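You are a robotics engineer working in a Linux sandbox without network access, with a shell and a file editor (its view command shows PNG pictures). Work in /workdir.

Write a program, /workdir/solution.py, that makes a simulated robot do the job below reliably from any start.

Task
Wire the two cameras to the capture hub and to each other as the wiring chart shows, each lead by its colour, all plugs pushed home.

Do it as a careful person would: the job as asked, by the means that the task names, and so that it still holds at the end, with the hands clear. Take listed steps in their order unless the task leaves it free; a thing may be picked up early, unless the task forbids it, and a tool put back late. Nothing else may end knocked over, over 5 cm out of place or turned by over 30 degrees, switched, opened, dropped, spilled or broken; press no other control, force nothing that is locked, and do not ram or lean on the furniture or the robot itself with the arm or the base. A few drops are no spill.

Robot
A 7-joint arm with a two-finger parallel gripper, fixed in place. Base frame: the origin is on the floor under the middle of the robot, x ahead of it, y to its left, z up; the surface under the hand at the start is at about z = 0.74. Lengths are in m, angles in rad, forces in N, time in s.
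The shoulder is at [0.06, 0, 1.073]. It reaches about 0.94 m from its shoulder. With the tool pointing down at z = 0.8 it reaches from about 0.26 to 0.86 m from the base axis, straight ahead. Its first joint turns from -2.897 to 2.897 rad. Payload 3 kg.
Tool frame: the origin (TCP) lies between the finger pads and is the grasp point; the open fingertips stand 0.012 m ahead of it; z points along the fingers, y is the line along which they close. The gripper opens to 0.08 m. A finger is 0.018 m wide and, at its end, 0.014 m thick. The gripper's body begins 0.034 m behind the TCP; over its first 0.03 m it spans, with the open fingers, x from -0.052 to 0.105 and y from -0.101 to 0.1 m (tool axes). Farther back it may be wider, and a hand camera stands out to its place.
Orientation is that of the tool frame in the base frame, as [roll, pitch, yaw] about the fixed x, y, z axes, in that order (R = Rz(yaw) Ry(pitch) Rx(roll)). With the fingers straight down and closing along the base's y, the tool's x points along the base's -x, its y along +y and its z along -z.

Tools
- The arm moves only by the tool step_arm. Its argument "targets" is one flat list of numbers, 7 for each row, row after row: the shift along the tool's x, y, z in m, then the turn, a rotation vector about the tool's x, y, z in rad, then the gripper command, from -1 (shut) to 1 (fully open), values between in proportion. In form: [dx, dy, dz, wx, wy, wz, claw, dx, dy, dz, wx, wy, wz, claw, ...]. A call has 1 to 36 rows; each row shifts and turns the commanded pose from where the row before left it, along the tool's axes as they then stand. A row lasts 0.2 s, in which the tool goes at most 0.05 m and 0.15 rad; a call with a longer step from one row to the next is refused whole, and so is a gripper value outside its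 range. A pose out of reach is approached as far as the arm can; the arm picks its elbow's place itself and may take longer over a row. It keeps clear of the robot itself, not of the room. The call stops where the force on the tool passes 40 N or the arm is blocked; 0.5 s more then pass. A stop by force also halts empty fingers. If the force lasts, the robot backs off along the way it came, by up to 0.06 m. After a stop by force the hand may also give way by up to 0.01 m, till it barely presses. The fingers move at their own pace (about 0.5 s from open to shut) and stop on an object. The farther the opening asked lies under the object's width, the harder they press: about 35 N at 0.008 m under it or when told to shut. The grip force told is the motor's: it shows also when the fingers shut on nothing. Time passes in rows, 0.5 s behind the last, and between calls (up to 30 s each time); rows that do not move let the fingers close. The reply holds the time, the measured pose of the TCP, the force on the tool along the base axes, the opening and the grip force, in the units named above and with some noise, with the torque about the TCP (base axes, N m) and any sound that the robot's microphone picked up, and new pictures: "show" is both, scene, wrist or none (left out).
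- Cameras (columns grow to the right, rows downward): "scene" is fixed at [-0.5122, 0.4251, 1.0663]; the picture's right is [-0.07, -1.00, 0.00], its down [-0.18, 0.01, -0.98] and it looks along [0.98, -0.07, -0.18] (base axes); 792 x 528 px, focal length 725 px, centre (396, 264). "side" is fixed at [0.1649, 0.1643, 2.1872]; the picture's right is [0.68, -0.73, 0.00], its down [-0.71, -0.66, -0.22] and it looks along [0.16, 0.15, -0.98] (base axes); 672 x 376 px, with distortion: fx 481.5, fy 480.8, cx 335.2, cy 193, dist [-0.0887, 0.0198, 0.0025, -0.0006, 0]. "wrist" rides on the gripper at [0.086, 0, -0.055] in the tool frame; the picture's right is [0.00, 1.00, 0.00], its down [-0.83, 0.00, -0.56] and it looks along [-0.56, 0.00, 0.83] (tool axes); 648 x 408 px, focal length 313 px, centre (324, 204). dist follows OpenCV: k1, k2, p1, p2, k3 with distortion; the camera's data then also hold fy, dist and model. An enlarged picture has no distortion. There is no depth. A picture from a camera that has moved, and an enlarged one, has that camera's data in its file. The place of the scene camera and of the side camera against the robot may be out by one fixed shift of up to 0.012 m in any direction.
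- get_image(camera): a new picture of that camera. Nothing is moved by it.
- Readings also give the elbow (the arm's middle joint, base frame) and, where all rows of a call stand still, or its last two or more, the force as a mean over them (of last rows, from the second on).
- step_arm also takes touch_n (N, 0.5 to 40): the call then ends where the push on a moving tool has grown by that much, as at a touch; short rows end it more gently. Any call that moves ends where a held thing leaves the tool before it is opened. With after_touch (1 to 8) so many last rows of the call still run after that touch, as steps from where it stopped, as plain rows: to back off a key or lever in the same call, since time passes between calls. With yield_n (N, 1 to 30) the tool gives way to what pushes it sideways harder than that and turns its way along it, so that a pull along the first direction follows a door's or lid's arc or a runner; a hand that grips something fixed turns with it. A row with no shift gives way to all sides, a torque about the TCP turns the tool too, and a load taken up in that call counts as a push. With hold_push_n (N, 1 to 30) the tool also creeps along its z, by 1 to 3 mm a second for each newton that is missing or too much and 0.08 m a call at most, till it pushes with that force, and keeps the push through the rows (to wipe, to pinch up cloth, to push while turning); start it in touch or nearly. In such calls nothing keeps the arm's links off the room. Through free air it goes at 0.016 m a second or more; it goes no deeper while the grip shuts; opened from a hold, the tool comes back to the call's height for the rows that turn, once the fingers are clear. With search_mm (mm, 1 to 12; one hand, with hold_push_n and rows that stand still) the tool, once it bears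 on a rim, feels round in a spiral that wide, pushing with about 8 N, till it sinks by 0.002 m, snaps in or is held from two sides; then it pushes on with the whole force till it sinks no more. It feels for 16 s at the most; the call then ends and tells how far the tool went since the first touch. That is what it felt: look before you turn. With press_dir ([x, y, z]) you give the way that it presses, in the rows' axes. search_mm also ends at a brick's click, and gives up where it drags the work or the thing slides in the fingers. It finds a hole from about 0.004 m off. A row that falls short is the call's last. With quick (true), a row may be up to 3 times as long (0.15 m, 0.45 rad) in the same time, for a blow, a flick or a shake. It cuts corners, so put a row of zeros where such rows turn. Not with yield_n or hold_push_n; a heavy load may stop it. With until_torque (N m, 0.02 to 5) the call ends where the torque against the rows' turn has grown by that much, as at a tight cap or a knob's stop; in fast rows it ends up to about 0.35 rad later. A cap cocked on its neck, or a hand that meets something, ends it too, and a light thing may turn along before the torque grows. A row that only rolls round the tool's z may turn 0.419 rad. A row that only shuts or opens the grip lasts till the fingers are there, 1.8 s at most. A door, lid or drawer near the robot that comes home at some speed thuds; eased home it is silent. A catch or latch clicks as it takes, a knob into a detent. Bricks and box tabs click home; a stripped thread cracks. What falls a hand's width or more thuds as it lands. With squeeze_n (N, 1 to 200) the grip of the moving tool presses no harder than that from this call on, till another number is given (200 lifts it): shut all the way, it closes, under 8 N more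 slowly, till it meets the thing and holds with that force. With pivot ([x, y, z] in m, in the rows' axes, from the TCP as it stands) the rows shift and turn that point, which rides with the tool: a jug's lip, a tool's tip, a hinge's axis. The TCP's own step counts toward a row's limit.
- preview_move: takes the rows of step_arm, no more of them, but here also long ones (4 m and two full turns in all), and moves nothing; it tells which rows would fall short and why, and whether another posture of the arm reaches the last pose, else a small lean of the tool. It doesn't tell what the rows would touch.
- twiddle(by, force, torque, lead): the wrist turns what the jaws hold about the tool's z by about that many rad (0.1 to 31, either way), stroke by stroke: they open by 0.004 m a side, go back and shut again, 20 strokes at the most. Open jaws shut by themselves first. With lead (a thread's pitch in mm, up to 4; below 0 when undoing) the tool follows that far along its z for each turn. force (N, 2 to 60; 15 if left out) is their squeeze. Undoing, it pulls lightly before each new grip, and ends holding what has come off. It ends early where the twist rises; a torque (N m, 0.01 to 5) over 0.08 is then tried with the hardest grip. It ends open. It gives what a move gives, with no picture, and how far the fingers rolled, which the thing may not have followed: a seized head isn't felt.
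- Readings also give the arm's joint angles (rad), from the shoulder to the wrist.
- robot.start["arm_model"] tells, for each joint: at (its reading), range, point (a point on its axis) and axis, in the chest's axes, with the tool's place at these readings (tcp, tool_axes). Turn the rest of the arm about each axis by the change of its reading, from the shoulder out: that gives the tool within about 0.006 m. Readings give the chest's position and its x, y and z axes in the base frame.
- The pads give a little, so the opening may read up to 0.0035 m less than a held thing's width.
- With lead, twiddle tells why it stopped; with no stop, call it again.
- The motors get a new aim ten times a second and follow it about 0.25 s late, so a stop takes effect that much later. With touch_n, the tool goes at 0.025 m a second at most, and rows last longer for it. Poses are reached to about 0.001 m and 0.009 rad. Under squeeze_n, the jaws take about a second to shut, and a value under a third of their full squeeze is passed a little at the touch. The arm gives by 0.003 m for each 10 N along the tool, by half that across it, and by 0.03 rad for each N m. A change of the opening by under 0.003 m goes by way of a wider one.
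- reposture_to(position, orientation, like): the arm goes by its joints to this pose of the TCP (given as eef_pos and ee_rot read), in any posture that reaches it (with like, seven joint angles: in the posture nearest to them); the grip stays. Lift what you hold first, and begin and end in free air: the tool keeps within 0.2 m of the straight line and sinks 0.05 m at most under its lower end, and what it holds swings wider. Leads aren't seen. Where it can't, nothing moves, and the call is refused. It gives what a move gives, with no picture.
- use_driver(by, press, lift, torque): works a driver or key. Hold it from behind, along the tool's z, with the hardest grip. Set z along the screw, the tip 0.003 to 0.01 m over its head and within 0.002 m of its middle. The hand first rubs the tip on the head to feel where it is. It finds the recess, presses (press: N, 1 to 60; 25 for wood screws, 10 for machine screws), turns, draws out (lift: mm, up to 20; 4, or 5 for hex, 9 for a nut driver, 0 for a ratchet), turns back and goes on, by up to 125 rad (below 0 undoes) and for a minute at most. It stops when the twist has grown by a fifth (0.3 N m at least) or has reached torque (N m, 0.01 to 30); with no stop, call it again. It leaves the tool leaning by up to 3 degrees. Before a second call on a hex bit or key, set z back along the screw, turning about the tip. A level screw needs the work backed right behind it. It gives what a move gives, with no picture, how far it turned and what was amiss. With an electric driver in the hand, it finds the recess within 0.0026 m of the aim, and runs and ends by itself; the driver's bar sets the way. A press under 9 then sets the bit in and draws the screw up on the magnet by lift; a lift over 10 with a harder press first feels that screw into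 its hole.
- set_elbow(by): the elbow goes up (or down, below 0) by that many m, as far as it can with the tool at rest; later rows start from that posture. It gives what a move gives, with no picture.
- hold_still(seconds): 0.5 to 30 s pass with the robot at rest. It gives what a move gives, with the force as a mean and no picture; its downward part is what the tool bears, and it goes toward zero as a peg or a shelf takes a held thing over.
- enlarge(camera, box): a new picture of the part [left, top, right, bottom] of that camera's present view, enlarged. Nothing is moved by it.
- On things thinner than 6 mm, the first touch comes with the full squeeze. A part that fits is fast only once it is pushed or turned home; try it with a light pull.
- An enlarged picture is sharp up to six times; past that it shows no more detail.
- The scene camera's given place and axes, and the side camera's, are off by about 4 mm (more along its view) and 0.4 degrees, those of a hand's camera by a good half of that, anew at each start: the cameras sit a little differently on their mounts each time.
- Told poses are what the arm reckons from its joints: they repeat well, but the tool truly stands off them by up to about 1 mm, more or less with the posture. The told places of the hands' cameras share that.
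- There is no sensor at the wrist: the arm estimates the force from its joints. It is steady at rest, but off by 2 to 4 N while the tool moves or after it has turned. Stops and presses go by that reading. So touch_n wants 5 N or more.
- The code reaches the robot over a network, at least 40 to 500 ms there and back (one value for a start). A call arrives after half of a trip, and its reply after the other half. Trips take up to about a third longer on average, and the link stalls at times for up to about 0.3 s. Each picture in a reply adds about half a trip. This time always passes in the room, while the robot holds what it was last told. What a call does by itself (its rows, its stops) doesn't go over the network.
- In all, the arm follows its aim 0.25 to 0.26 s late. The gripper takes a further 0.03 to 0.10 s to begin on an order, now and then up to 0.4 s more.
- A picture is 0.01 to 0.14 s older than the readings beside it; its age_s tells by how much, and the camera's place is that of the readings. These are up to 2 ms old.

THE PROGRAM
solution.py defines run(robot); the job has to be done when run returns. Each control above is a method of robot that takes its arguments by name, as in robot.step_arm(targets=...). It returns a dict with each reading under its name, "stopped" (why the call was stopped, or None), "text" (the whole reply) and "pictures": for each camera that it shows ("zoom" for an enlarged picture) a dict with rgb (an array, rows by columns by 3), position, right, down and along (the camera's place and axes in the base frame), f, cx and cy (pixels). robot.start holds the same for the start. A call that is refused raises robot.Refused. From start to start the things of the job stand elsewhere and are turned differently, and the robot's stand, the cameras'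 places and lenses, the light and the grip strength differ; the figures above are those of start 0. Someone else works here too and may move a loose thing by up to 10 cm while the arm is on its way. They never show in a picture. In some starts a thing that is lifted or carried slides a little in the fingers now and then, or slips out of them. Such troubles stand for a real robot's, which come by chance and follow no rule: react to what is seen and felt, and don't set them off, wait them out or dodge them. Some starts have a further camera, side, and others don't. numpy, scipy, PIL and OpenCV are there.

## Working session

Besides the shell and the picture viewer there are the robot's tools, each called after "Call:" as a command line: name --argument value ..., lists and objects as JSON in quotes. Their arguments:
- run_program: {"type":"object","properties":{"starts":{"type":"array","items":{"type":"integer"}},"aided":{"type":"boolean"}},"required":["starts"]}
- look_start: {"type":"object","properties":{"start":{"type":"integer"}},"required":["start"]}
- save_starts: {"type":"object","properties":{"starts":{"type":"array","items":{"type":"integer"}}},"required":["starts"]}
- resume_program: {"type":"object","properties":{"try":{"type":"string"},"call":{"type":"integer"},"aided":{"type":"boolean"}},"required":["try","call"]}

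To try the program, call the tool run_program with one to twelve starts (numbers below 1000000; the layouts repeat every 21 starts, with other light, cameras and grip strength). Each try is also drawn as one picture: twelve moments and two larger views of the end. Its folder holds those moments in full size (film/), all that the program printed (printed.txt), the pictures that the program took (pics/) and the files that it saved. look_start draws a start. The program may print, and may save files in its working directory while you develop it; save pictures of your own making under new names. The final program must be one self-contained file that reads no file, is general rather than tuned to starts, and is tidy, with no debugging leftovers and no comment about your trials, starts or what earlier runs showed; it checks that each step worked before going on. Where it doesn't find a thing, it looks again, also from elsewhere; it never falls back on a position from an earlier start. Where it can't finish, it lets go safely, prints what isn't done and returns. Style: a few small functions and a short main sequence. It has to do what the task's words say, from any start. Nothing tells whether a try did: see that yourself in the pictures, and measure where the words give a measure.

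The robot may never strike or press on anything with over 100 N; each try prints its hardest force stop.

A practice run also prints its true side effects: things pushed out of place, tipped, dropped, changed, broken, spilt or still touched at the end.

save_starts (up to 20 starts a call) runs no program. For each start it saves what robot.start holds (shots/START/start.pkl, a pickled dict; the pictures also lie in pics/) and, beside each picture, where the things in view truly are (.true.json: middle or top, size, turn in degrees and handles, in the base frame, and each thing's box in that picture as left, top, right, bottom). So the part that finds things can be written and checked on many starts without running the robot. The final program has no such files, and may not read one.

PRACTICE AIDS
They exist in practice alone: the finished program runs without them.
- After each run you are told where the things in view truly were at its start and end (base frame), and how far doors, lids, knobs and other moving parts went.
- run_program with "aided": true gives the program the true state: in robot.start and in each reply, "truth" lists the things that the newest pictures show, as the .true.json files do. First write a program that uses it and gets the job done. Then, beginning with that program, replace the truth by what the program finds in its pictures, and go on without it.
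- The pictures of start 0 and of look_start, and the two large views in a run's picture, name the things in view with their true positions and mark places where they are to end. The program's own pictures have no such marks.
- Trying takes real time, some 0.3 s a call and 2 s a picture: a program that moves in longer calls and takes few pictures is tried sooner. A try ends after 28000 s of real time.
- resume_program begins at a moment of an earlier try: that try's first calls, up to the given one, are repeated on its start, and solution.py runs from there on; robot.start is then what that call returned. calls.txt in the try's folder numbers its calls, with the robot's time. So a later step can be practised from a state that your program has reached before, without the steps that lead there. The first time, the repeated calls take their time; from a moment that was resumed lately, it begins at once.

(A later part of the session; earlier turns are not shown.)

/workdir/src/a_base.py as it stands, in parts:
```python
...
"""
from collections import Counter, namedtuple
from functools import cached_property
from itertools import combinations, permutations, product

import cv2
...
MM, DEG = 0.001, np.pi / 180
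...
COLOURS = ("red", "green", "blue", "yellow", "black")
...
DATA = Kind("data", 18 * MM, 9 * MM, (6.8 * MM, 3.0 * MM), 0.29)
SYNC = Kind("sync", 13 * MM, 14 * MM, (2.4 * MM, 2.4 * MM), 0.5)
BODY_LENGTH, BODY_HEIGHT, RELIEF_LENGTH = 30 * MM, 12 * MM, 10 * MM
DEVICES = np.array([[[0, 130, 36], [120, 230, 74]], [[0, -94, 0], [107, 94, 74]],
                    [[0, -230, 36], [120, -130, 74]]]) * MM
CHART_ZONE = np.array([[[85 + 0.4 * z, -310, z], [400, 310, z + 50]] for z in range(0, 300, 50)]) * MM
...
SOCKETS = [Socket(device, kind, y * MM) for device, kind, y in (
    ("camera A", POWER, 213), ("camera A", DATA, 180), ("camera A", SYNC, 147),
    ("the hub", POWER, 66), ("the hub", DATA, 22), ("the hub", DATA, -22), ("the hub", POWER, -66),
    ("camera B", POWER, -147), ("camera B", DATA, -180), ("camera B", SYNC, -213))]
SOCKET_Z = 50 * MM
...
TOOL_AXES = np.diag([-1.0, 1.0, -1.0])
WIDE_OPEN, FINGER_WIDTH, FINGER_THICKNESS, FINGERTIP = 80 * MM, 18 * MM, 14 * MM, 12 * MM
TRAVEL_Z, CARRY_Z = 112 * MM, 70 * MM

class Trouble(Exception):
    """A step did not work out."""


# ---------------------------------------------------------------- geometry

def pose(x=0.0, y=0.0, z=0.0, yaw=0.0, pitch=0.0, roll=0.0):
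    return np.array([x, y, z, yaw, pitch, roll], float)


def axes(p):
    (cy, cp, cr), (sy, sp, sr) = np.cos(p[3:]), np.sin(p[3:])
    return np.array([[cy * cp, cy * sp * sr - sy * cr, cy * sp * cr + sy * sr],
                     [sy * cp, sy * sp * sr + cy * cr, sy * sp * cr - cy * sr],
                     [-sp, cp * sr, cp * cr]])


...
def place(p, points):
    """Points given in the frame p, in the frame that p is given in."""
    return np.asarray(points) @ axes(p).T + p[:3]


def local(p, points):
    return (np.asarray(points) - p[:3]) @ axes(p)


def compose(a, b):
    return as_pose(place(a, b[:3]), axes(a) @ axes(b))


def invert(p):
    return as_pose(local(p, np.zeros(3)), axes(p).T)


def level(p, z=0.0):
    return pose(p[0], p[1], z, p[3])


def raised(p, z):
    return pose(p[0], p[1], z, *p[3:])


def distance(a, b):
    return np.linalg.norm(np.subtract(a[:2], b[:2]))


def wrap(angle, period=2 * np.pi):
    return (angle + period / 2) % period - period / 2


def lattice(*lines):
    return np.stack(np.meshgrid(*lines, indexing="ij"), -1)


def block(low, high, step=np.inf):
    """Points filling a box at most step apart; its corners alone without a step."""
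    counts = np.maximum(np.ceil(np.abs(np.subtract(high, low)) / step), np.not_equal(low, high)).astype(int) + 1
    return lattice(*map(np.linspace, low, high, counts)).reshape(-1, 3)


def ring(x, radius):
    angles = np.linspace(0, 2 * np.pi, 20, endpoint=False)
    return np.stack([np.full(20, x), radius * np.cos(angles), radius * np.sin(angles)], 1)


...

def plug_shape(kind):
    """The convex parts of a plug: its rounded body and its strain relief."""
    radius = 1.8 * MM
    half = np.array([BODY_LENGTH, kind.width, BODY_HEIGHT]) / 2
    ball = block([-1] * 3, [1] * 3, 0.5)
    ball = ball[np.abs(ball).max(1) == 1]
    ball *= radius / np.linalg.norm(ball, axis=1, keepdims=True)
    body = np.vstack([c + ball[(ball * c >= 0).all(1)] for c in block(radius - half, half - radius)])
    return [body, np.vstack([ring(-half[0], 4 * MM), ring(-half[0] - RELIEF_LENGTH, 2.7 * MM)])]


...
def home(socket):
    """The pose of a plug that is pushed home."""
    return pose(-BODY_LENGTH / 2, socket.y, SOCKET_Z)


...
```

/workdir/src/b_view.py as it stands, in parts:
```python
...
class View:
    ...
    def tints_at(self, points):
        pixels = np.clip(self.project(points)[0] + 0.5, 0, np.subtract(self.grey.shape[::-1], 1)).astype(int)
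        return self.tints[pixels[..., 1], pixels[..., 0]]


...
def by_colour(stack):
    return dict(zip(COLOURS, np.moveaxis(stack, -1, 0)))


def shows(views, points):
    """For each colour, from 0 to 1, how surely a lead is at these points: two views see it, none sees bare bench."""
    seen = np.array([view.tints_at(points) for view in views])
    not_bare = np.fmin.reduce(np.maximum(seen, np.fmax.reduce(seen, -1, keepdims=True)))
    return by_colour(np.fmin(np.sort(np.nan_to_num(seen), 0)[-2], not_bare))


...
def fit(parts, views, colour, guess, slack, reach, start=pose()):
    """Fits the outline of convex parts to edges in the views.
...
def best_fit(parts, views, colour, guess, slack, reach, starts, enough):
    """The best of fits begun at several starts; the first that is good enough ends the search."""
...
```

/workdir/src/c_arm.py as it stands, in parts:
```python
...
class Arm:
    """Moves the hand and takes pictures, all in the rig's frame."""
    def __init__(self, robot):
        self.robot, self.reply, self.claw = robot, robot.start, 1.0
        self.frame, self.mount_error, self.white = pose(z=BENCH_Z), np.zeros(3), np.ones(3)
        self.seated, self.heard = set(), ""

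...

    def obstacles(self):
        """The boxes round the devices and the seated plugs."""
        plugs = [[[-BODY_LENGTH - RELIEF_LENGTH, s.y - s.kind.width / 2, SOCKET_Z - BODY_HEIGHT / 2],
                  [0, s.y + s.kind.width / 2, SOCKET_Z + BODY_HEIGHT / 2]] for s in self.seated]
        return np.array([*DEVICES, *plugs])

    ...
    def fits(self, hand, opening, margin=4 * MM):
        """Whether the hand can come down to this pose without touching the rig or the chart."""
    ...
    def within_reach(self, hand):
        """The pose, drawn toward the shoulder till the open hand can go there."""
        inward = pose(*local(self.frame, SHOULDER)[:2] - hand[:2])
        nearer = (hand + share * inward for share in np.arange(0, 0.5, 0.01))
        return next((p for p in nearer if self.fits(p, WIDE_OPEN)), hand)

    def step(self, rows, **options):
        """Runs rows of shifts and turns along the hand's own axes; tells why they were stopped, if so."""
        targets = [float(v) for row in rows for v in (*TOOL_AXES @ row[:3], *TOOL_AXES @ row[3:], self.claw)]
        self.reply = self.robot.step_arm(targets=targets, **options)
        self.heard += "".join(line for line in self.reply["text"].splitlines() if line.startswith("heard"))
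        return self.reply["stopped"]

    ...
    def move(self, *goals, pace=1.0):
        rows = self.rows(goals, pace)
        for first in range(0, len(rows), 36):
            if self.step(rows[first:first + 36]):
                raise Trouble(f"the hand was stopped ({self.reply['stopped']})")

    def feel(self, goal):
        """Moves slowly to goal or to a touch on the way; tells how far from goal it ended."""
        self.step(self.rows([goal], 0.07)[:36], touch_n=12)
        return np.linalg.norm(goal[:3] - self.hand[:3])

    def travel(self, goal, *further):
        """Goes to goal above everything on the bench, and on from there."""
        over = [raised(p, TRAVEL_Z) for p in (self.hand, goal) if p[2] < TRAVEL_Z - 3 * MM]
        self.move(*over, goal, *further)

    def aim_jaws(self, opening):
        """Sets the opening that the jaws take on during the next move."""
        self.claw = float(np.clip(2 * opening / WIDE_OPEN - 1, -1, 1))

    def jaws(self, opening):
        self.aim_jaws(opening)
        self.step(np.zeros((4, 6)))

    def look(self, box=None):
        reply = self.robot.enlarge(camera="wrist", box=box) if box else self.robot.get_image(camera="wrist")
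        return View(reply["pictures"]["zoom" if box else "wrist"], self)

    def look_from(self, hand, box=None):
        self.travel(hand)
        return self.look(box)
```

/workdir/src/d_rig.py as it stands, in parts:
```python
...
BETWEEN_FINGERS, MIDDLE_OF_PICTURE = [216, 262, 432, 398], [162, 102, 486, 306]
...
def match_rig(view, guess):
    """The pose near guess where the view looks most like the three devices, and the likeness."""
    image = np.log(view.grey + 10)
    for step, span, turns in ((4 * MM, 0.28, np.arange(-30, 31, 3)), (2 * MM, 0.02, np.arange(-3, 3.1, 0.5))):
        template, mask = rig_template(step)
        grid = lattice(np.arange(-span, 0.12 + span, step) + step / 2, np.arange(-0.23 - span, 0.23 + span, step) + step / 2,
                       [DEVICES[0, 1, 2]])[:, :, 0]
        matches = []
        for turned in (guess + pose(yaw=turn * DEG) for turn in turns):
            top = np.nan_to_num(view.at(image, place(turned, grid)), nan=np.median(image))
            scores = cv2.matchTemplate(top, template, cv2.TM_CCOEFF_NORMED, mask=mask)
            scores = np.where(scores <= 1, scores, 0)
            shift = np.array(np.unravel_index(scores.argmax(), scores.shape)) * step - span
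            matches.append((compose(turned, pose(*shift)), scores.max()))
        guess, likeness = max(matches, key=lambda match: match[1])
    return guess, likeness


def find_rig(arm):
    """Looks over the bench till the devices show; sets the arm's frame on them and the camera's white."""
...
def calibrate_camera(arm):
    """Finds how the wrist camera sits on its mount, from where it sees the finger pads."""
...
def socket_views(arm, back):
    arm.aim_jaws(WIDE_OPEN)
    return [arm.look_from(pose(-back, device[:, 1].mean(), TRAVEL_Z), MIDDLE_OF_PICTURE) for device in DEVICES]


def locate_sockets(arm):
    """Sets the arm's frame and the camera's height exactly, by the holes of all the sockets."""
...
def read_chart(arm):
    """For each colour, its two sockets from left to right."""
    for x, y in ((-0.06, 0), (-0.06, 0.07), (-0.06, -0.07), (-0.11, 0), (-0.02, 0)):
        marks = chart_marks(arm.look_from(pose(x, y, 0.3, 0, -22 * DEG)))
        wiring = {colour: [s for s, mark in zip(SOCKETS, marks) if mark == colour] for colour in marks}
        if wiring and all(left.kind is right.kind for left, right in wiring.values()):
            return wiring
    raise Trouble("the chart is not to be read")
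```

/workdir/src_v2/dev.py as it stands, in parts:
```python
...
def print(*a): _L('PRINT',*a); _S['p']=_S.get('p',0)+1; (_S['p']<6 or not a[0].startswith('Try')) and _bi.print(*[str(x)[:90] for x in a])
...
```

View /workdir/tmp/lay.png

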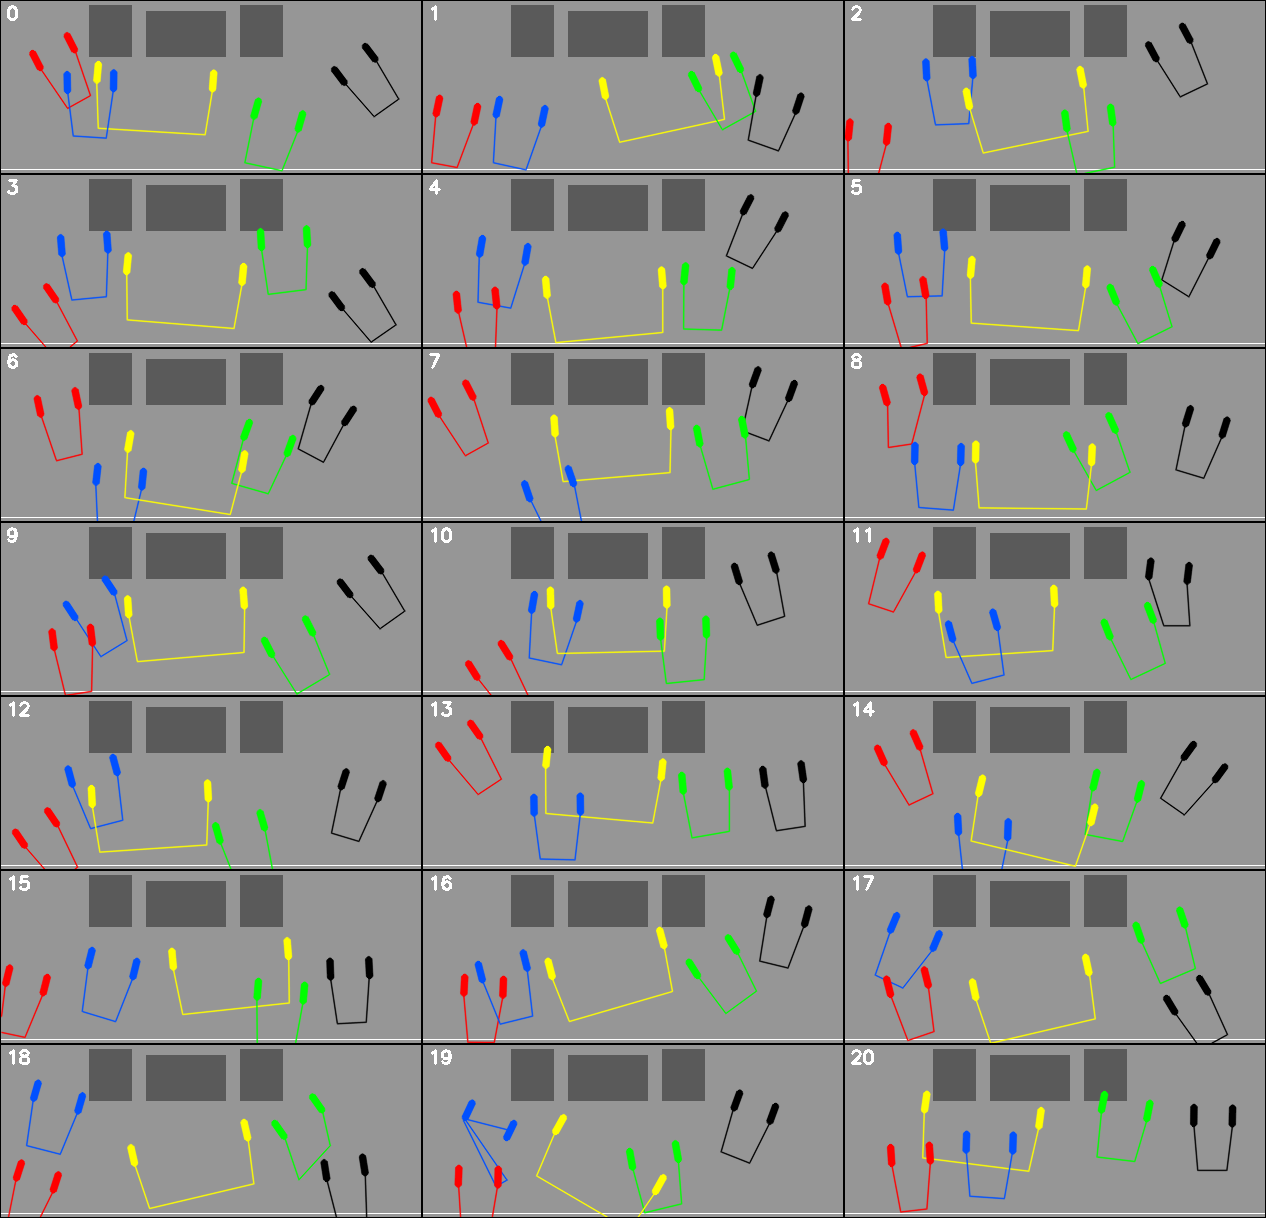

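View /workdir/runs/010_start0/film.png

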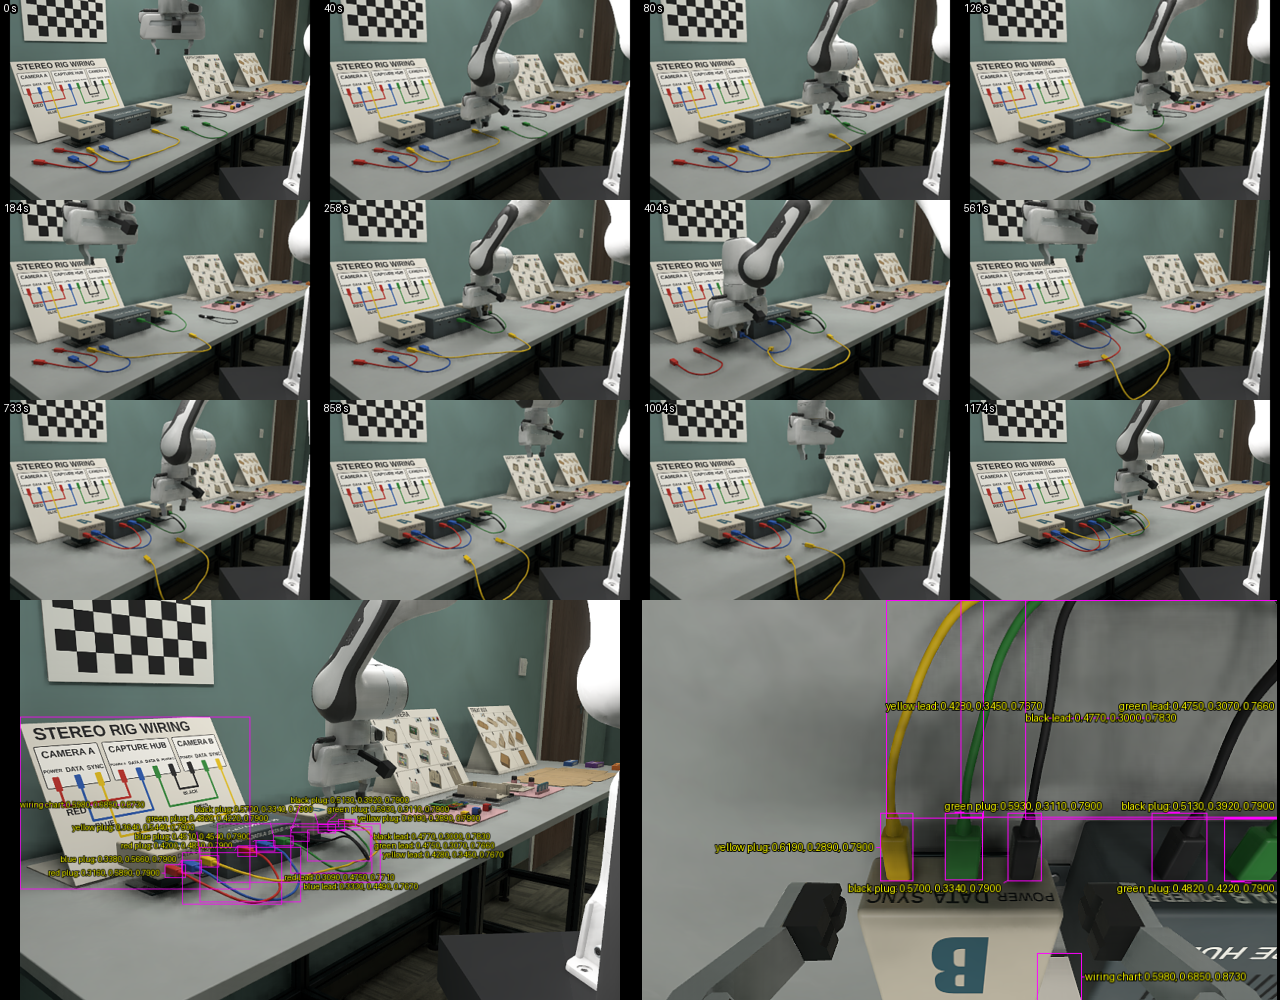

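```bash
cd /workdir
python - <<'E'
import re
p='src/a_base.py'; s=open(p).read()
s=s.replace('''from collections import Counter, namedtuple
from functools import cached_property
from itertools import combinations, permutations, product
''','''from collections import namedtuple
from dataclasses import dataclass
from functools import cached_property
from itertools import combinations, islice, product
''')
s=s.replace('''BODY_LENGTH, BODY_HEIGHT, RELIEF_LENGTH = 30 * MM, 12 * MM, 10 * MM
''','''BODY_LENGTH, BODY_HEIGHT, RELIEF_LENGTH = 30 * MM, 12 * MM, 10 * MM
TO_TAIL = BODY_LENGTH / 2 + RELIEF_LENGTH
''')
s=s.replace('''    """A step did not work out."""
''','''    """A step did not work out."""


@dataclass(eq=False)
class Lead:
    """A lead with its sockets from left to right; also how often it was worked on, and lately shifted or failed."""
    colour: str
    sockets: list
    kind: Kind
    turns: int = 0
    shifts: int = 0
    setbacks: int = 0
''')
s=s.replace('''def plug_shape(kind):
    """The convex parts of a plug: its rounded body and its strain relief."""''','''def plug_shape(kind, roll=0.0):
    """The convex parts of a plug: its rounded body and its strain relief."""''')
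s=s.replace('''    return [body, np.vstack([ring(-half[0], 4 * MM), ring(-half[0] - RELIEF_LENGTH, 2.7 * MM)])]
''','''    return [place(pose(roll=roll), body), np.vstack([ring(-half[0], 4 * MM), ring(-TO_TAIL, 2.7 * MM)])]


def tail(plug):
    return compose(plug, pose(-TO_TAIL))
''')
open(p,'w').write(s)
p='src/d_rig.py'; s=open(p).read()
s=s.replace('''    """For each colour, its two sockets from left to right."""''','''    """The leads that the chart asks for."""''')
s=s.replace('''            return wiring
''','''            return [Lead(colour, sockets, sockets[0].kind) for colour, sockets in wiring.items()]
''')
s=s.replace('''        grid = lattice(np.arange(-span, 0.12 + span, step) + step / 2, np.arange(-0.23 - span, 0.23 + span, step) + step / 2,
                       [DEVICES[0, 1, 2]])[:, :, 0]
''','''        xs, ys = np.arange(-span, 0.12 + span, step), np.arange(-0.23 - span, 0.23 + span, step)
        grid = lattice(xs + step / 2, ys + step / 2, [DEVICES[0, 1, 2]])[:, :, 0]
''')
open(p,'w').write(s)
E
cat > src/e_leads.py <<'E'


# ---------------------------------------------------------------- finding the leads

CELL = 2 * MM
BENCH_GRID = lattice(np.arange(-0.25, 0.1, CELL), np.arange(-0.53, 0.53, CELL), [BODY_HEIGHT / 2])[:, :, 0]
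SURVEY_STATIONS = [pose(-0.235, 0.29, 0.27, 0, 3 * DEG), pose(-0.085, 0.16, 0.24, 0, 22 * DEG),
                   pose(-0.235, -0.02, 0.27, 0, 3 * DEG), pose(-0.085, -0.2, 0.24, 0, 22 * DEG),
                   pose(-0.235, -0.33, 0.27, 0, 3 * DEG)]
CABLE_STEP = 5 * MM
# For each colour, maps over BENCH_GRID: where the lead lies, and how high it reaches.
Bench = namedtuple("Bench", "flat height")


def survey(arm, aside=0.0):
    """Looks over the bench from several sides and maps the leads."""
    arm.aim_jaws(WIDE_OPEN)
    stations = SURVEY_STATIONS[::1 if arm.hand[1] > 0 else -1]
    views = [arm.look_from(arm.within_reach(station + pose(y=aside))) for station in stations]
    seen = np.array([view.tints_at(BENCH_GRID) for view in views])
    weights = np.array([np.linalg.norm(BENCH_GRID - v.eye, axis=2, keepdims=True) ** -8 for v in views]) * (seen >= 0)
    flat = by_colour(np.float32((np.nan_to_num(seen) * weights).sum(0) / (weights.sum(0) + 1e-9)))
    height = {colour: np.zeros(BENCH_GRID.shape[:2]) for colour in COLOURS}
    for z in np.arange(3, 44, 4) * MM:
        for colour, there in shows(views, BENCH_GRID * [1, 1, 0] + [0, 0, z]).items():
            height[colour][there > 0.4] = z + 2 * MM
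    return Bench(flat, height)


def look_up(image, points):
    """The values of a map over BENCH_GRID under these points."""
    cells = (np.asarray(points)[..., :2] - BENCH_GRID[0, 0, :2]) / CELL
    return ndimage.map_coordinates(image, np.moveaxis(cells, -1, 0), order=0)


def plug_kernel(kind, yaw):
    """Weights that favour a plug's body with a cable behind it and nothing of its colour beside it."""
    line = np.arange(-21, 22) * CELL
    x, y, _ = np.moveaxis(local(pose(yaw=yaw), lattice(line, line, [0])[:, :, 0]), 2, 0)
    aside = np.abs(y) - kind.width / 2
    body = (np.abs(x) < 14 * MM) & (aside < -1 * MM)
    cable = (x < -15 * MM) & (x > -38 * MM) & (np.abs(y) < 2 * MM)
    flanks = (np.abs(x) < 20 * MM) & (aside > 3 * MM) & (aside < 7 * MM)
    shoulders = (np.abs(np.abs(x) - 26 * MM) < 5 * MM) & (np.abs(np.abs(y) - 8 * MM) < 2.5 * MM)
    parts = (0.8, body), (0.2, cable), (-0.3, flanks), (-0.4, shoulders)
    return np.float32(sum(weight * part / part.sum() for weight, part in parts))


def find_plugs(bench, lead, count):
    """The rough poses of up to count loose plugs of the lead, from left to right."""
    yaws = np.arange(-180, 180, 12) * DEG
    scores = np.array([cv2.filter2D(bench.flat[lead.colour], -1, plug_kernel(lead.kind, yaw)) for yaw in yaws])
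    plugs = []
    while len(plugs) < count and scores.max() > 0.71:
        turn, row, column = np.unravel_index(scores.argmax(), scores.shape)
        plugs.append(pose(*BENCH_GRID[row, column], yaws[turn]))
        scores[:, (np.abs(local(plugs[-1], BENCH_GRID)[..., :2]) < [34 * MM, 12 * MM]).all(2)] = 0
    return sorted(plugs, key=lambda plug: -plug[1])


def far_end(bench, lead):
    """Stands in for a plug that does not show: a pose whose tail is the farthest visible part of the cable."""
    there = bench.flat[lead.colour] > 0.5
    pieces = ndimage.label(ndimage.maximum_filter(there, 7))[0] * there
    if there.sum() < 40:
        raise Trouble(f"the {lead.colour} lead is not to be seen")
    cable = BENCH_GRID[pieces == np.bincount(pieces[there]).argmax()]
    end = cable[np.linalg.norm(cable - [0, np.mean([s.y for s in lead.sockets]), 0], axis=1).argmax()]
    last = cable[np.linalg.norm(cable - end, axis=1) < 20 * MM].mean(0)
    return compose(pose(*last[:2], 3 * MM, np.arctan2(*(end - last)[1::-1])), pose(TO_TAIL))


def close_views(arm, spot):
    """Three views of a spot on the bench, from different sides."""
    stations = [pose(spot[0] + x * MM, spot[1] + y * MM, TRAVEL_Z) for x, y in ((-45, 62), (-45, -62), (25, 0))]
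    return [arm.look_from(arm.within_reach(station)) for station in stations]


def measure_plug(views, lead, rough):
    """The exact pose of the plug that lies near rough, or None."""
    starts = [pose(), pose(yaw=np.pi), pose(roll=0.7), pose(roll=-0.7), pose(z=6 * MM), pose(yaw=0.3), pose(yaw=-0.3),
              pose(z=3 * MM, roll=np.pi / 2)]
    slack = pose(10 * MM, 10 * MM, 6 * MM, 3.0, 0.3, 0.8)
    plug, quality = best_fit(plug_shape(lead.kind), views, lead.colour, rough, slack, 5 * MM, starts, 0.8)
    plug[5] = wrap(plug[5], np.pi if lead.kind is DATA else np.pi / 2)
    return plug if quality > 0.4 else None


def trace_cable(views, lead, plug):
    """Poses along the cable behind a plug, CABLE_STEP apart, each facing the plug."""
    choices = lattice(np.linspace(-0.3, 0.3, 7), np.linspace(-0.25, 0.25, 9), np.linspace(-0.4, 0.4, 5)).reshape(-1, 3)
    kink, bend, slope = choices.T[:, :, None]
    path = [level(tail(plug), tail(plug)[2])]
    while len(path) < 40:
        yaws = path[-1][3] + kink + bend * (np.arange(5) + 0.5)
        ahead = path[-1][:3] + CABLE_STEP * np.stack([-np.cos(yaws), -np.sin(yaws), slope + 0 * yaws], 2).cumsum(1)
        ahead[..., 2] = np.maximum(ahead[..., 2], 2 * MM)
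        scores = shows(views, ahead)[lead.colour].mean(1) - np.abs(choices) @ [0.2, 0.2, 0] - 0.1 * choices[:, 2]
        best = scores.argmax()
        if scores[best] < 0.25:
            break
        path.append(pose(*ahead[best, 0], wrap(yaws[best, 0] + bend[best, 0] / 2)))
    return path


def is_covered(views, lead, plug):
    """Whether another lead lies across the plug or its neck, or hangs over them."""
    spine = place(plug, block([-TO_TAIL - 10 * MM, 0, 1 * MM], [BODY_LENGTH / 2 - 2 * MM, 0, 3 * MM], 1 * MM))
    others = np.array(COLOURS) != lead.colour
    return sum((view.tints_at(spine)[:, others] > 0.7).sum() > 5 for view in views) > len(views) / 2


def crowding(views, lead, grasp):
    """How much of the leads is in the way of fingers that come down to grasp; 1 for a cable under both tips."""
    half = grasp.opening / 2 + FINGER_THICKNESS + 1 * MM
    zone = lattice(np.arange(-11, 12, 2) * MM, np.arange(-half, half, 2 * MM), np.array([0.5, 10, 16, 22, 28]) * MM)
    under_tips = np.abs(zone[..., 1]) > grasp.opening / 2
    there = shows(views, place(level(grasp.hand, grasp.hand[2] - FINGERTIP), zone))
    taken = np.any([(there[c] > 0.6) & (under_tips | (c != lead.colour)) for c in COLOURS], 0)
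    return (taken * np.where(under_tips, 1, 2) * [1, 4, 4, 2, 2]).sum() / 50
E
cat > src/f_plan.py <<'E'


# ---------------------------------------------------------------- choosing what to do

# A job's plug is None where it does not show; mate_y tells how far left the lead's other plug is.
Job = namedtuple("Job", "lead plug socket mate_y shift_only", defaults=[False])
# A grasp's spot is the held part of the lead, at a length behind the plug's middle.
Grasp = namedtuple("Grasp", "cost hand opening spot behind")


def under_legs(sockets, spot):
    """Whether a spot lies where cables will hang down from these sockets."""
    return spot[0] > -0.135 and any(abs(spot[1] - socket.y) < 45 * MM for socket in sockets)


def jobs_for(arm, bench, lead):
    """The lead's loose plugs, each with its socket; the one that pulls the cable straightest goes first."""
    empty = [socket for socket in lead.sockets if socket not in arm.seated]
    plugs = find_plugs(bench, lead, len(empty)) if lead.setbacks % 6 < 4 else []
    left, right = lead.sockets
    if len(plugs) == 2:
        jobs = [Job(lead, plugs[0], left, plugs[1][1]), Job(lead, plugs[1], right, plugs[0][1])]
        return jobs[::-1] if distance(home(right), plugs[0]) > distance(home(left), plugs[1]) else jobs
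    socket = min(empty, key=lambda s: sum(distance(home(s), plug) for plug in plugs))
    return [Job(lead, plugs[0] if plugs else None, socket, left.y + right.y - socket.y)]


def next_job(arm, leads, bench):
    """Goes on with a lead that is begun, else with the widest; a lead that holds up the work waits for the others.

    Before a lead is begun, other plugs are shifted from under its legs, and its own second plug away from the devices.
    """
    unwired = [lead for lead in leads if not arm.seated.issuperset(lead.sockets)]
    lead = min(unwired, key=lambda c: (c.turns // 12, arm.seated.isdisjoint(c.sockets), c.sockets[1].y - c.sockets[0].y))
    first, *second = jobs_for(arm, bench, lead)
    in_the_way = [job for other in unwired if other is not lead for job in jobs_for(arm, bench, other)
                  if job.plug is not None and under_legs(lead.sockets, job.plug)]
    in_the_way += [job for job in second if job.plug[0] > -60 * MM]
    return next((job._replace(shift_only=True) for job in in_the_way
                 if second and job.lead.shifts < 3 and job.lead.setbacks < 2), first)


def tilted_over(spot, tilt, tip_z):
    """The hand, tilted forward, with the middle of its fingertips over spot and their lowest edge at tip_z."""
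    return compose(pose(spot[0], spot[1], tip_z + FINGER_WIDTH / 2 * np.sin(tilt), spot[3], -tilt), pose(z=FINGERTIP))


def body_grasps(arm, plug, socket):
    """The ways to take a plug by its body that also serve to push it into the socket."""
    opening, unrolled = socket.kind.width + 10 * MM, pose(*plug[:5])
    grasps = []
    for tilt, back, depth in product(np.arange(0, 25, 6) * DEG, (3 * MM, 7 * MM), (3.5 * MM, 1 * MM)):
        spot = compose(unrolled, pose(3 * MM * np.sin(tilt) - back))
        hand = tilted_over(spot, tilt, max(spot[2], BODY_HEIGHT / 2) - depth)
        pushing = compose(home(socket), compose(invert(unrolled), hand))
        stretch = max(arm.stretch(hand), arm.stretch(pushing), 0)
        if stretch < 1 and -30 * DEG < pushing[4] < 12 * DEG and arm.fits(hand, opening):
            cost = tilt / (12 * DEG) + 2 * stretch + back / (8 * MM) - depth / (3 * MM)
            grasps.append(Grasp(cost, hand, opening, spot, back))
    return grasps


def snags(loops, *route):
    """Whether shut fingers would catch in a seated lead on this way; loops maps how high those leads reach."""
    footprint = block([-10 * MM, -17 * MM, -FINGERTIP], [10 * MM, 17 * MM, -FINGERTIP], 3 * MM)
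    way = [hand for a, b in zip(route, route[1:]) for hand in np.linspace(a, b, int(distance(a, b) / 0.01) + 2)[1:]]
    tips = np.vstack([place(hand, footprint) for hand in way])
    return (look_up(loops, tips) > tips[:, 2]).sum() > 3


def drawn_back(hand, spot):
    """The hand, just off the bench and a little way along the cable that it holds at spot."""
    return hand + pose(*axes(spot) @ [-50 * MM, 0, 6 * MM])


def cable_grasps(arm, loops, path):
    """The ways to pinch a cable: best on the bench, near its plug, square to it, and with room to draw it back."""
    grasps = []
    for (k, spot), yaw in product(list(enumerate(path))[3::2], np.arange(-105, 106, 15) * DEG):
        twist = abs(wrap(yaw - spot[3], np.pi))
        opening = 15 * MM + 22 * MM * np.tan(twist)
        tip_z = max(spot[2] - 7 * MM, 1.5 * MM)
        hands = (tilted_over(pose(*spot[:3], yaw), tilt * DEG, tip_z) for tilt in (0, 12, 24) if twist < 58 * DEG)
        for hand in islice((hand for hand in hands if arm.fits(hand, opening)), 1):
            cost = (k / 8 + (twist / (35 * DEG)) ** 2 - hand[4] / (24 * DEG) + tip_z / (10 * MM)
                    + 2 * snags(loops, hand, drawn_back(hand, spot)))
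            grasps.append(Grasp(cost, hand, opening, spot, TO_TAIL + k * CABLE_STEP))
    return grasps


def freest(grasps, views, lead, limit):
    """The best of the grasps that are crowded less than limit, or None."""
    rated = [(crowding(views, lead, grasp), grasp) for grasp in grasps]
    return min((r for r in rated if r[0] < limit), key=lambda r: 2 * r[0] + r[1].cost, default=[None])[-1]


def cable_needed(a, b):
    """About how much cable it takes to join two poses that face away from it."""
    chord = b[:3] - a[:3]
    bends = np.abs(wrap(np.array([a[3] + np.pi, b[3]]) - np.arctan2(chord[1], chord[0])))
    return np.linalg.norm(chord) + 25 * MM * (bends - np.sin(bends)).sum()


def resting_places(arm, bench, job, plug, grasp):
    """The poses in which the hand, holding the cable, can lay the plug where it is easy to take; the best first.

    Held near the plug, the cable carries it along stiffly; held farther off, it can only tow it.
    """
    lead, towed = job.lead, grasp.behind > 90 * MM
    held_at = pose(-grasp.behind) if towed else compose(invert(level(plug)), level(grasp.spot))
    anchors = [tail(home(socket)) for socket in arm.seated.intersection(lead.sockets)]
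    side = np.sign(2 * job.socket.y - sum(socket.y for socket in lead.sockets))
    clutter = sum(image * (0.4 if colour == lead.colour else 1) for colour, image in bench.flat.items())
    room = block([-44 * MM, -28 * MM, 0], [28 * MM, 28 * MM, 0], CELL)
    places = []
    for x, y, yaw in product(np.arange(-0.2, -0.07, 0.02), np.arange(-0.42, 0.37, 0.02), np.arange(-80, 81, 20) * DEG):
        target = pose(x, y, BODY_HEIGHT / 2, yaw)
        spot, (ahead, aside, _) = compose(target, held_at), local(target, plug[:3])
        if (distance(target, plug) > 30 * MM and not under_legs(SOCKETS, target) and (abs(aside) < ahead / 2 or not towed)
                and all(cable_needed(anchor, spot) + grasp.behind < lead.kind.cable for anchor in anchors)):
            cost = (distance(target, plug) / 0.06 + (abs(yaw - plug[3]) + abs(yaw) / 2) / (90 * DEG)
                    + look_up(clutter, place(target, room)).sum() / 25 + 2 * (side * (y - job.mate_y) < 30 * MM)
                    + max(-0.21 - spot[0], 0) / 0.03)
            places.append((cost, target, spot))
    flip = np.pi * round((grasp.hand[3] - grasp.spot[3]) / np.pi)
    for _, target, spot in sorted(places, key=lambda entry: entry[0]):
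        spot[3] = grasp.hand[3] + wrap(spot[3] + flip - grasp.hand[3])
        hand = tilted_over(spot, -grasp.hand[4], 3 * MM)
        if arm.fits(hand, 30 * MM) and body_grasps(arm, target, job.socket):
            yield hand


def shift_route(arm, loops, grasp, places):
    """The way from a pinch to one of the resting places.

    Low, the plug slides out from under what covers it; but low fingers would catch in a seated lead.
    """
    lifted, drawn = grasp.hand + pose(z=6 * MM), drawn_back(grasp.hand, grasp.spot)
    low, high = max(drawn[2] + 10 * MM, 30 * MM), 85 * MM
    drawing = [[lifted, drawn]] if drawn[0] > -0.24 else []
    for start, z in [*product(drawing, [low]), ([lifted], low), *product(drawing, [high]), ([lifted], high)]:
        for goal in places:
            route = [*start, raised(start[-1], z), raised(goal, z), raised(goal, 30 * MM)]
            way = np.vstack([np.linspace(a, b, 6) for a, b in zip(route, route[1:])])
            checked = route[:-1] if z == low else start
            if not (len(checked) > 1 and snags(loops, *checked)) and all(arm.fits(hand, 4 * MM) for hand in way):
                return [*route, goal]
    raise Trouble("there is no place to lay the plug")
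E
cat > src/g_work.py <<'E'


# ---------------------------------------------------------------- handling the leads

def close_on(arm, hand, opening, what):
    arm.aim_jaws(opening)
    arm.travel(hand + pose(z=28 * MM))
    if arm.feel(hand) > 5 * MM:
        raise Trouble(f"something keeps the fingers off the {what}")
    arm.jaws(0)


def let_go(arm):
    """Opens the fingers, only a little among the seated plugs, and lifts them away."""
    if arm.claw == -1:
        arm.jaws(max(arm.opening + (5 if arm.hand[0] > -50 * MM else 11) * MM, 14 * MM))
    arm.move(raised(arm.hand, max(arm.hand[2], TRAVEL_Z)))


def shift_plug(arm, bench, views, job, plug):
    """Draws a plug out by its cable and lays it where the hand has room."""
    lead = job.lead
    loops = np.max([bench.height[c] * (c != lead.colour and c in arm.seated.values()) for c in COLOURS], 0)
    path = trace_cable(views, lead, plug)
    grasp = freest(cable_grasps(arm, loops, path), views, lead, 2)
    if grasp is None or grasp.cost > 4:
        views = views + close_views(arm, path[-1])
        grasp = freest(cable_grasps(arm, loops, trace_cable(views, lead, plug)), views, lead, 6 + 3 * lead.setbacks)
    if grasp is None:
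        raise Trouble(f"the {lead.colour} cable cannot be reached")
    *route, goal = shift_route(arm, loops, grasp, list(islice(resting_places(arm, bench, job, plug, grasp), 8)))
    close_on(arm, grasp.hand, grasp.opening, f"{lead.colour} cable")
    if not 1 * MM < arm.opening < 5.5 * MM:
        raise Trouble(f"the fingers do not hold the {lead.colour} cable")
    arm.move(*route, pace=0.5)
    arm.feel(goal)
    let_go(arm)


def held_shape(arm, lead):
    """The shape of the held plug, rolled as the jaws' opening tells; a round tip goes in at any roll."""
    shapes = [plug_shape(lead.kind, roll * DEG) for roll in ((0,) if lead.kind is DATA else (0, 45, 90))]
    misfits = [abs(np.ptp(body[:, 1]) - PAD_GIVE - arm.opening) for body, _ in shapes]
    if min(misfits) > 1.7 * MM:
        raise Trouble(f"the fingers do not hold the {lead.colour} plug")
    return shapes[np.argmin(misfits)]


def measure_grip(arm, job, grip):
    """Holds the plug over the bench in front of its socket; tells its pose in the hand, where it may have slid."""
    colour = job.lead.colour
    starts = [pose(x * MM, 0, z * MM, 0, pitch) for pitch, x, z in product((0, 0.25, -0.25), (0, -6, 6), (0, -4))]
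    for x, y in ((-0.14, 0), (-0.16, 0.02)):
        arm.move(pose(x, job.socket.y + y, CARRY_Z - grip[2]))
        shape, views = held_shape(arm, job.lead), [arm.look(BETWEEN_FINGERS)]
        expected = compose(arm.hand, grip)
        plug, quality = fit(shape, views, colour, expected, pose(*[0.7 * MM] * 3, *[1 * DEG] * 3), 2 * MM)
        if quality < 0.75:
            slack = pose(6 * MM, 0.7 * MM, 4 * MM, 2 * DEG, 12 * DEG, 1 * DEG)
            slid = best_fit(shape, views, colour, expected, slack, 3 * MM, starts, 0.85)
            plug, quality = slid if slid[1] > quality + 0.12 else (plug, quality)
        if quality > 0.4:
            return compose(invert(arm.hand), plug) * [1, 1, 1, 1, 1, 0]
    raise Trouble(f"the {colour} plug is not to be made out in the hand")


def press(arm, search_mm):
    """Feels the held plug into the socket before it and presses till it sinks no more."""
    forward = TOOL_AXES @ axes(arm.hand)[0]
    arm.step(np.zeros((2, 6)), hold_push_n=25, search_mm=search_mm, press_dir=forward.tolist())


def push_home(arm, socket, grip):
    """Sets the held plug before its socket and presses it in; tells whether it snapped home."""
    goal = compose(home(socket), invert(grip))
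    if arm.stretch(goal) > 1.2 or not -32 * DEG < goal[4] < 14 * DEG:
        raise Trouble("the plug sits askew in the fingers")
    before = goal - pose(socket.kind.tip + 10 * MM)
    above = before + pose(-10 * MM, 0, CARRY_Z - SOCKET_Z)
    arm.move(above, before)
    snaps = arm.heard.count("snap")
    arm.feel(goal - pose(socket.kind.tip + 1.5 * MM))
    press(arm, 5)
    if arm.heard.count("snap") > snaps and arm.hand[0] > goal[0] - 3 * MM:
        return True
    arm.move(before, above, pace=0.4)
    return False


def plug_in(arm, job, plug, grasp):
    close_on(arm, grasp.hand, grasp.opening, f"{job.lead.colour} plug")
    held_shape(arm, job.lead)
    grip = compose(invert(arm.hand), pose(*plug[:5])) * [1, 0, 1, 0, 1, 0]
    lifted = raised(arm.hand, CARRY_Z - grip[2])
    arm.move(lifted, lifted - pose(max(lifted[0] + 60 * MM, 0)), pace=0.7)
    for _ in range(2):
        grip = measure_grip(arm, job, grip)
        if push_home(arm, job.socket, grip):
            arm.seated[job.socket] = job.lead.colour
            return let_go(arm)
    raise Trouble(f"the {job.lead.colour} plug does not go into {job.socket.device}")


def press_again(arm, socket, plug):
    """Takes a plug that sits loose in its socket by the strain relief, straightens it and presses it home."""
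    for tilt in np.arange(0, 25, 6) * DEG:
        behind = pose(-BODY_LENGTH / 2 - 2.5 * MM - FINGER_WIDTH / 2 * np.cos(tilt))
        straight = tilted_over(compose(pose(plug[0], socket.y), behind), tilt, SOCKET_Z - 6 * MM)
        if arm.stretch(straight + pose(10 * MM)) < 0.5:
            break
    neck = compose(plug, behind)
    close_on(arm, straight + pose(0, neck[1] - socket.y, neck[2] - SOCKET_Z), 17 * MM, "loose plug")
    arm.feel(straight)
    press(arm, 2)
    let_go(arm)


def back_off(arm):
    """Lays down a plug that the hand still holds, clear of the seated leads, and lifts the hand away."""
    try:
        if arm.claw == -1 and arm.opening > 9 * MM and arm.hand[2] > 30 * MM:
            spot = pose(min(arm.hand[0], -0.185), *arm.hand[1:4])
            arm.move(spot, raised(spot, 40 * MM), pace=0.5)
            arm.feel(raised(spot, FINGERTIP + 3 * MM))
        let_go(arm)
    except (Trouble, arm.robot.Refused) as trouble:
        print(f"While backing off, {trouble}.")
        arm.jaws(arm.opening + 8 * MM)


def loose_seats(arm, tolerance):
    """Looks at the seated plugs; strikes off those that are gone, and tells the poses of those that sit loose."""
    views, loose = socket_views(arm, 45 * MM), {}
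    slack = pose(8 * MM, 1 * MM, 0.15 * MM, 8 * DEG, 3 * DEG, 2 * DEG)
    arm.heard = ""
    for socket, colour in list(arm.seated.items()):
        rolls = (0,) if socket.kind is DATA else (0, np.pi / 2, np.pi / 4)
        starts = [pose(x * MM, 0, 0, yaw) for x, yaw in product((0, -4, -8), (0, 0.15, -0.15))]
        view = min(views, key=lambda v: abs(v.eye[1] - socket.y))
        shapes = [[part - [BODY_LENGTH / 2, 0, 0] for part in plug_shape(socket.kind, roll)] for roll in rolls]
        front, quality = max((best_fit(shape, [view], colour, pose(0, socket.y, SOCKET_Z), slack, 3 * MM, starts, 0.75)
                              for shape in shapes), key=lambda found: found[1])
        if quality < 0.4:
            del arm.seated[socket]
        elif 9 * MM * abs(front[3]) - front[0] > tolerance:
            loose[socket] = compose(front, pose(-BODY_LENGTH / 2))
    return loose


def secure_seats(arm):
    """Presses home again whatever has worked loose; tells the sockets whose plugs stay loose."""
    for tolerance in (0.8 * MM, 1.3 * MM, 1.3 * MM):
        loose = loose_seats(arm, tolerance)
        if not loose:
            return []
        for socket, plug in loose.items():
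            press_again(arm, socket, plug)
    return list(loose_seats(arm, 1.8 * MM))


def do_job(arm, bench, job):
    """Plugs in the job's plug if it can be taken where it lies, else shifts it."""
    lead = job.lead
    rough = far_end(bench, lead) if job.plug is None else job.plug
    views = close_views(arm, rough)
    plug = None if job.plug is None else measure_plug(views, lead, rough)
    if plug is None and job.plug is not None and lead.setbacks < 1:
        raise Trouble(f"the {lead.colour} plug is not where it was seen")
    awkward = (plug is None or job.shift_only or lead.setbacks > 1 or lead.kind is DATA and abs(plug[5]) > 30 * DEG
               or lead.shifts < 4 and is_covered(views, lead, plug))
    grasp = None if awkward else freest(body_grasps(arm, plug, job.socket), views, lead, 2 + lead.shifts / 2)
    if grasp:
        plug_in(arm, job, plug, grasp)
    else:
        shift_plug(arm, bench, views, job, rough if plug is None else plug)
    lead.shifts, lead.setbacks = 0 if grasp else lead.shifts + 1, 0


def connect_leads(arm, leads):
    """Works on one plug after the other, looking over the bench anew before each; tells the plugs that stay loose."""
    for _ in range(70):
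        job = None
        try:
            if len(arm.seated) == len(SOCKETS) or "pop" in arm.heard:
                still_loose = secure_seats(arm)
                if len(arm.seated) == len(SOCKETS):
                    return still_loose
            bench = survey(arm, (0, 0.03, -0.03)[sum(lead.setbacks for lead in leads) % 3])
            job = next_job(arm, leads, bench)
            job.lead.turns += 1
            do_job(arm, bench, job)
        except Trouble as trouble:
            print(f"Trying again: {trouble}.")
            if job:
                job.lead.setbacks += 1
            back_off(arm)
    return []


def run(robot):
    arm, loose = Arm(robot), []
    try:
        find_rig(arm)
        calibrate_camera(arm)
        locate_sockets(arm)
        loose = connect_leads(arm, read_chart(arm))
    except (Trouble, robot.Refused) as trouble:
        print(f"Giving up: {trouble}.")
    back_off(arm)
    missing = [f"a {s.kind.name} socket of {s.device}" for s in SOCKETS if s not in arm.seated or s in loose]
    print("Not wired: " + ", ".join(missing) + "." if missing else "All ten plugs are home.")
E
sed -i 's/self.seated, self.heard = set(), ""/self.seated, self.heard = {}, ""/' src/c_arm.py
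sed -i 's/^TRAVEL_Z, CARRY_Z = 112 \* MM, 70 \* MM/PAD_GIVE, TRAVEL_Z, CARRY_Z = 0.8 * MM, 112 * MM, 70 * MM/' src/a_base.py
python - <<'E'
p='/workdir/src/f_plan.py'; s=open(p).read()
s=s.replace('''    empty = [socket for socket in lead.sockets if socket not in arm.seated]
''','''    empty = arm.empty(lead.sockets)
''')
s=s.replace('''    unwired = [lead for lead in leads if not arm.seated.issuperset(lead.sockets)]
    lead = min(unwired, key=lambda c: (c.turns // 12, arm.seated.isdisjoint(c.sockets), c.sockets[1].y - c.sockets[0].y))
''','''    unwired = [lead for lead in leads if arm.empty(lead.sockets)]
    lead = min(unwired, key=lambda c: (c.turns // 12, len(arm.empty(c.sockets)), c.sockets[1].y - c.sockets[0].y))
''')
s=s.replace("for socket in arm.seated.intersection(lead.sockets)]","for socket in lead.sockets if socket in arm.seated]")
open(p,'w').write(s)
p='/workdir/src/c_arm.py'; s=open(p).read()
s=s.replace('''    def obstacles(self):''','''    def empty(self, sockets):
        return [socket for socket in sockets if socket not in self.seated]

    def obstacles(self):''')
open(p,'w').write(s)
E
for r in 009_start1 009_start2 010_start0 010_start3 010_start5 010_start8; do tmp/lg.sh $r 'close_on' | grep -o 'w [0-9.]*' | tr '\n' ' '; echo; done
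```

```text
w 2.3 w 17.2 w 17.2 w 2.5 w 12.2 w 12.2 w 3 w 2.3 w 17.2 w 17.2 w 2.9 w 2.3 w 2.3 w 12.2 w 12.1 w 2.3 w 15.9 w 16 w 16.1 w 16.1 w 16.1 w 15.9 w 16 w 15.9 w 16.1 w 16 w 15.9 w 16.1 w 2.3 w 11.3 w 12.2 w 12.1 
w 2.5 w 2.5 w 12.1 w 12.2 w 2.4 w 17 w 17 w 2.5 w 2.3 w 17 w 17 w 12.1 w 12.1 w 12.3 w 12.2 
w 2.6 w 17.3 w 17.3 w 2.9 w 12.2 w 2.6 w 2.9 w 12.2 w 3.5 w 3.2 w 3.5 w 3.2 w 3.5 w 3.2 w 3.2 w 3.2 w 3.2 w 3.2 w 12.2 w 17.3 w 3.2 w 2.6 w 2.6 w 17.3 w 2.9 w 3.2 w 12.2 w 12.2 w 2.6 w 11.2 w 12.2 w 12.2 
w 2.7 w 17.4 w 17.4 w 3 w 12.3 w 12.3 w 2.7 w 2.7 w 17.4 w 17.4 w 2.7 w 12.3 w 11.4 w 3.3 w 2.7 w 12.3 w 12.3 w 12.3 
```

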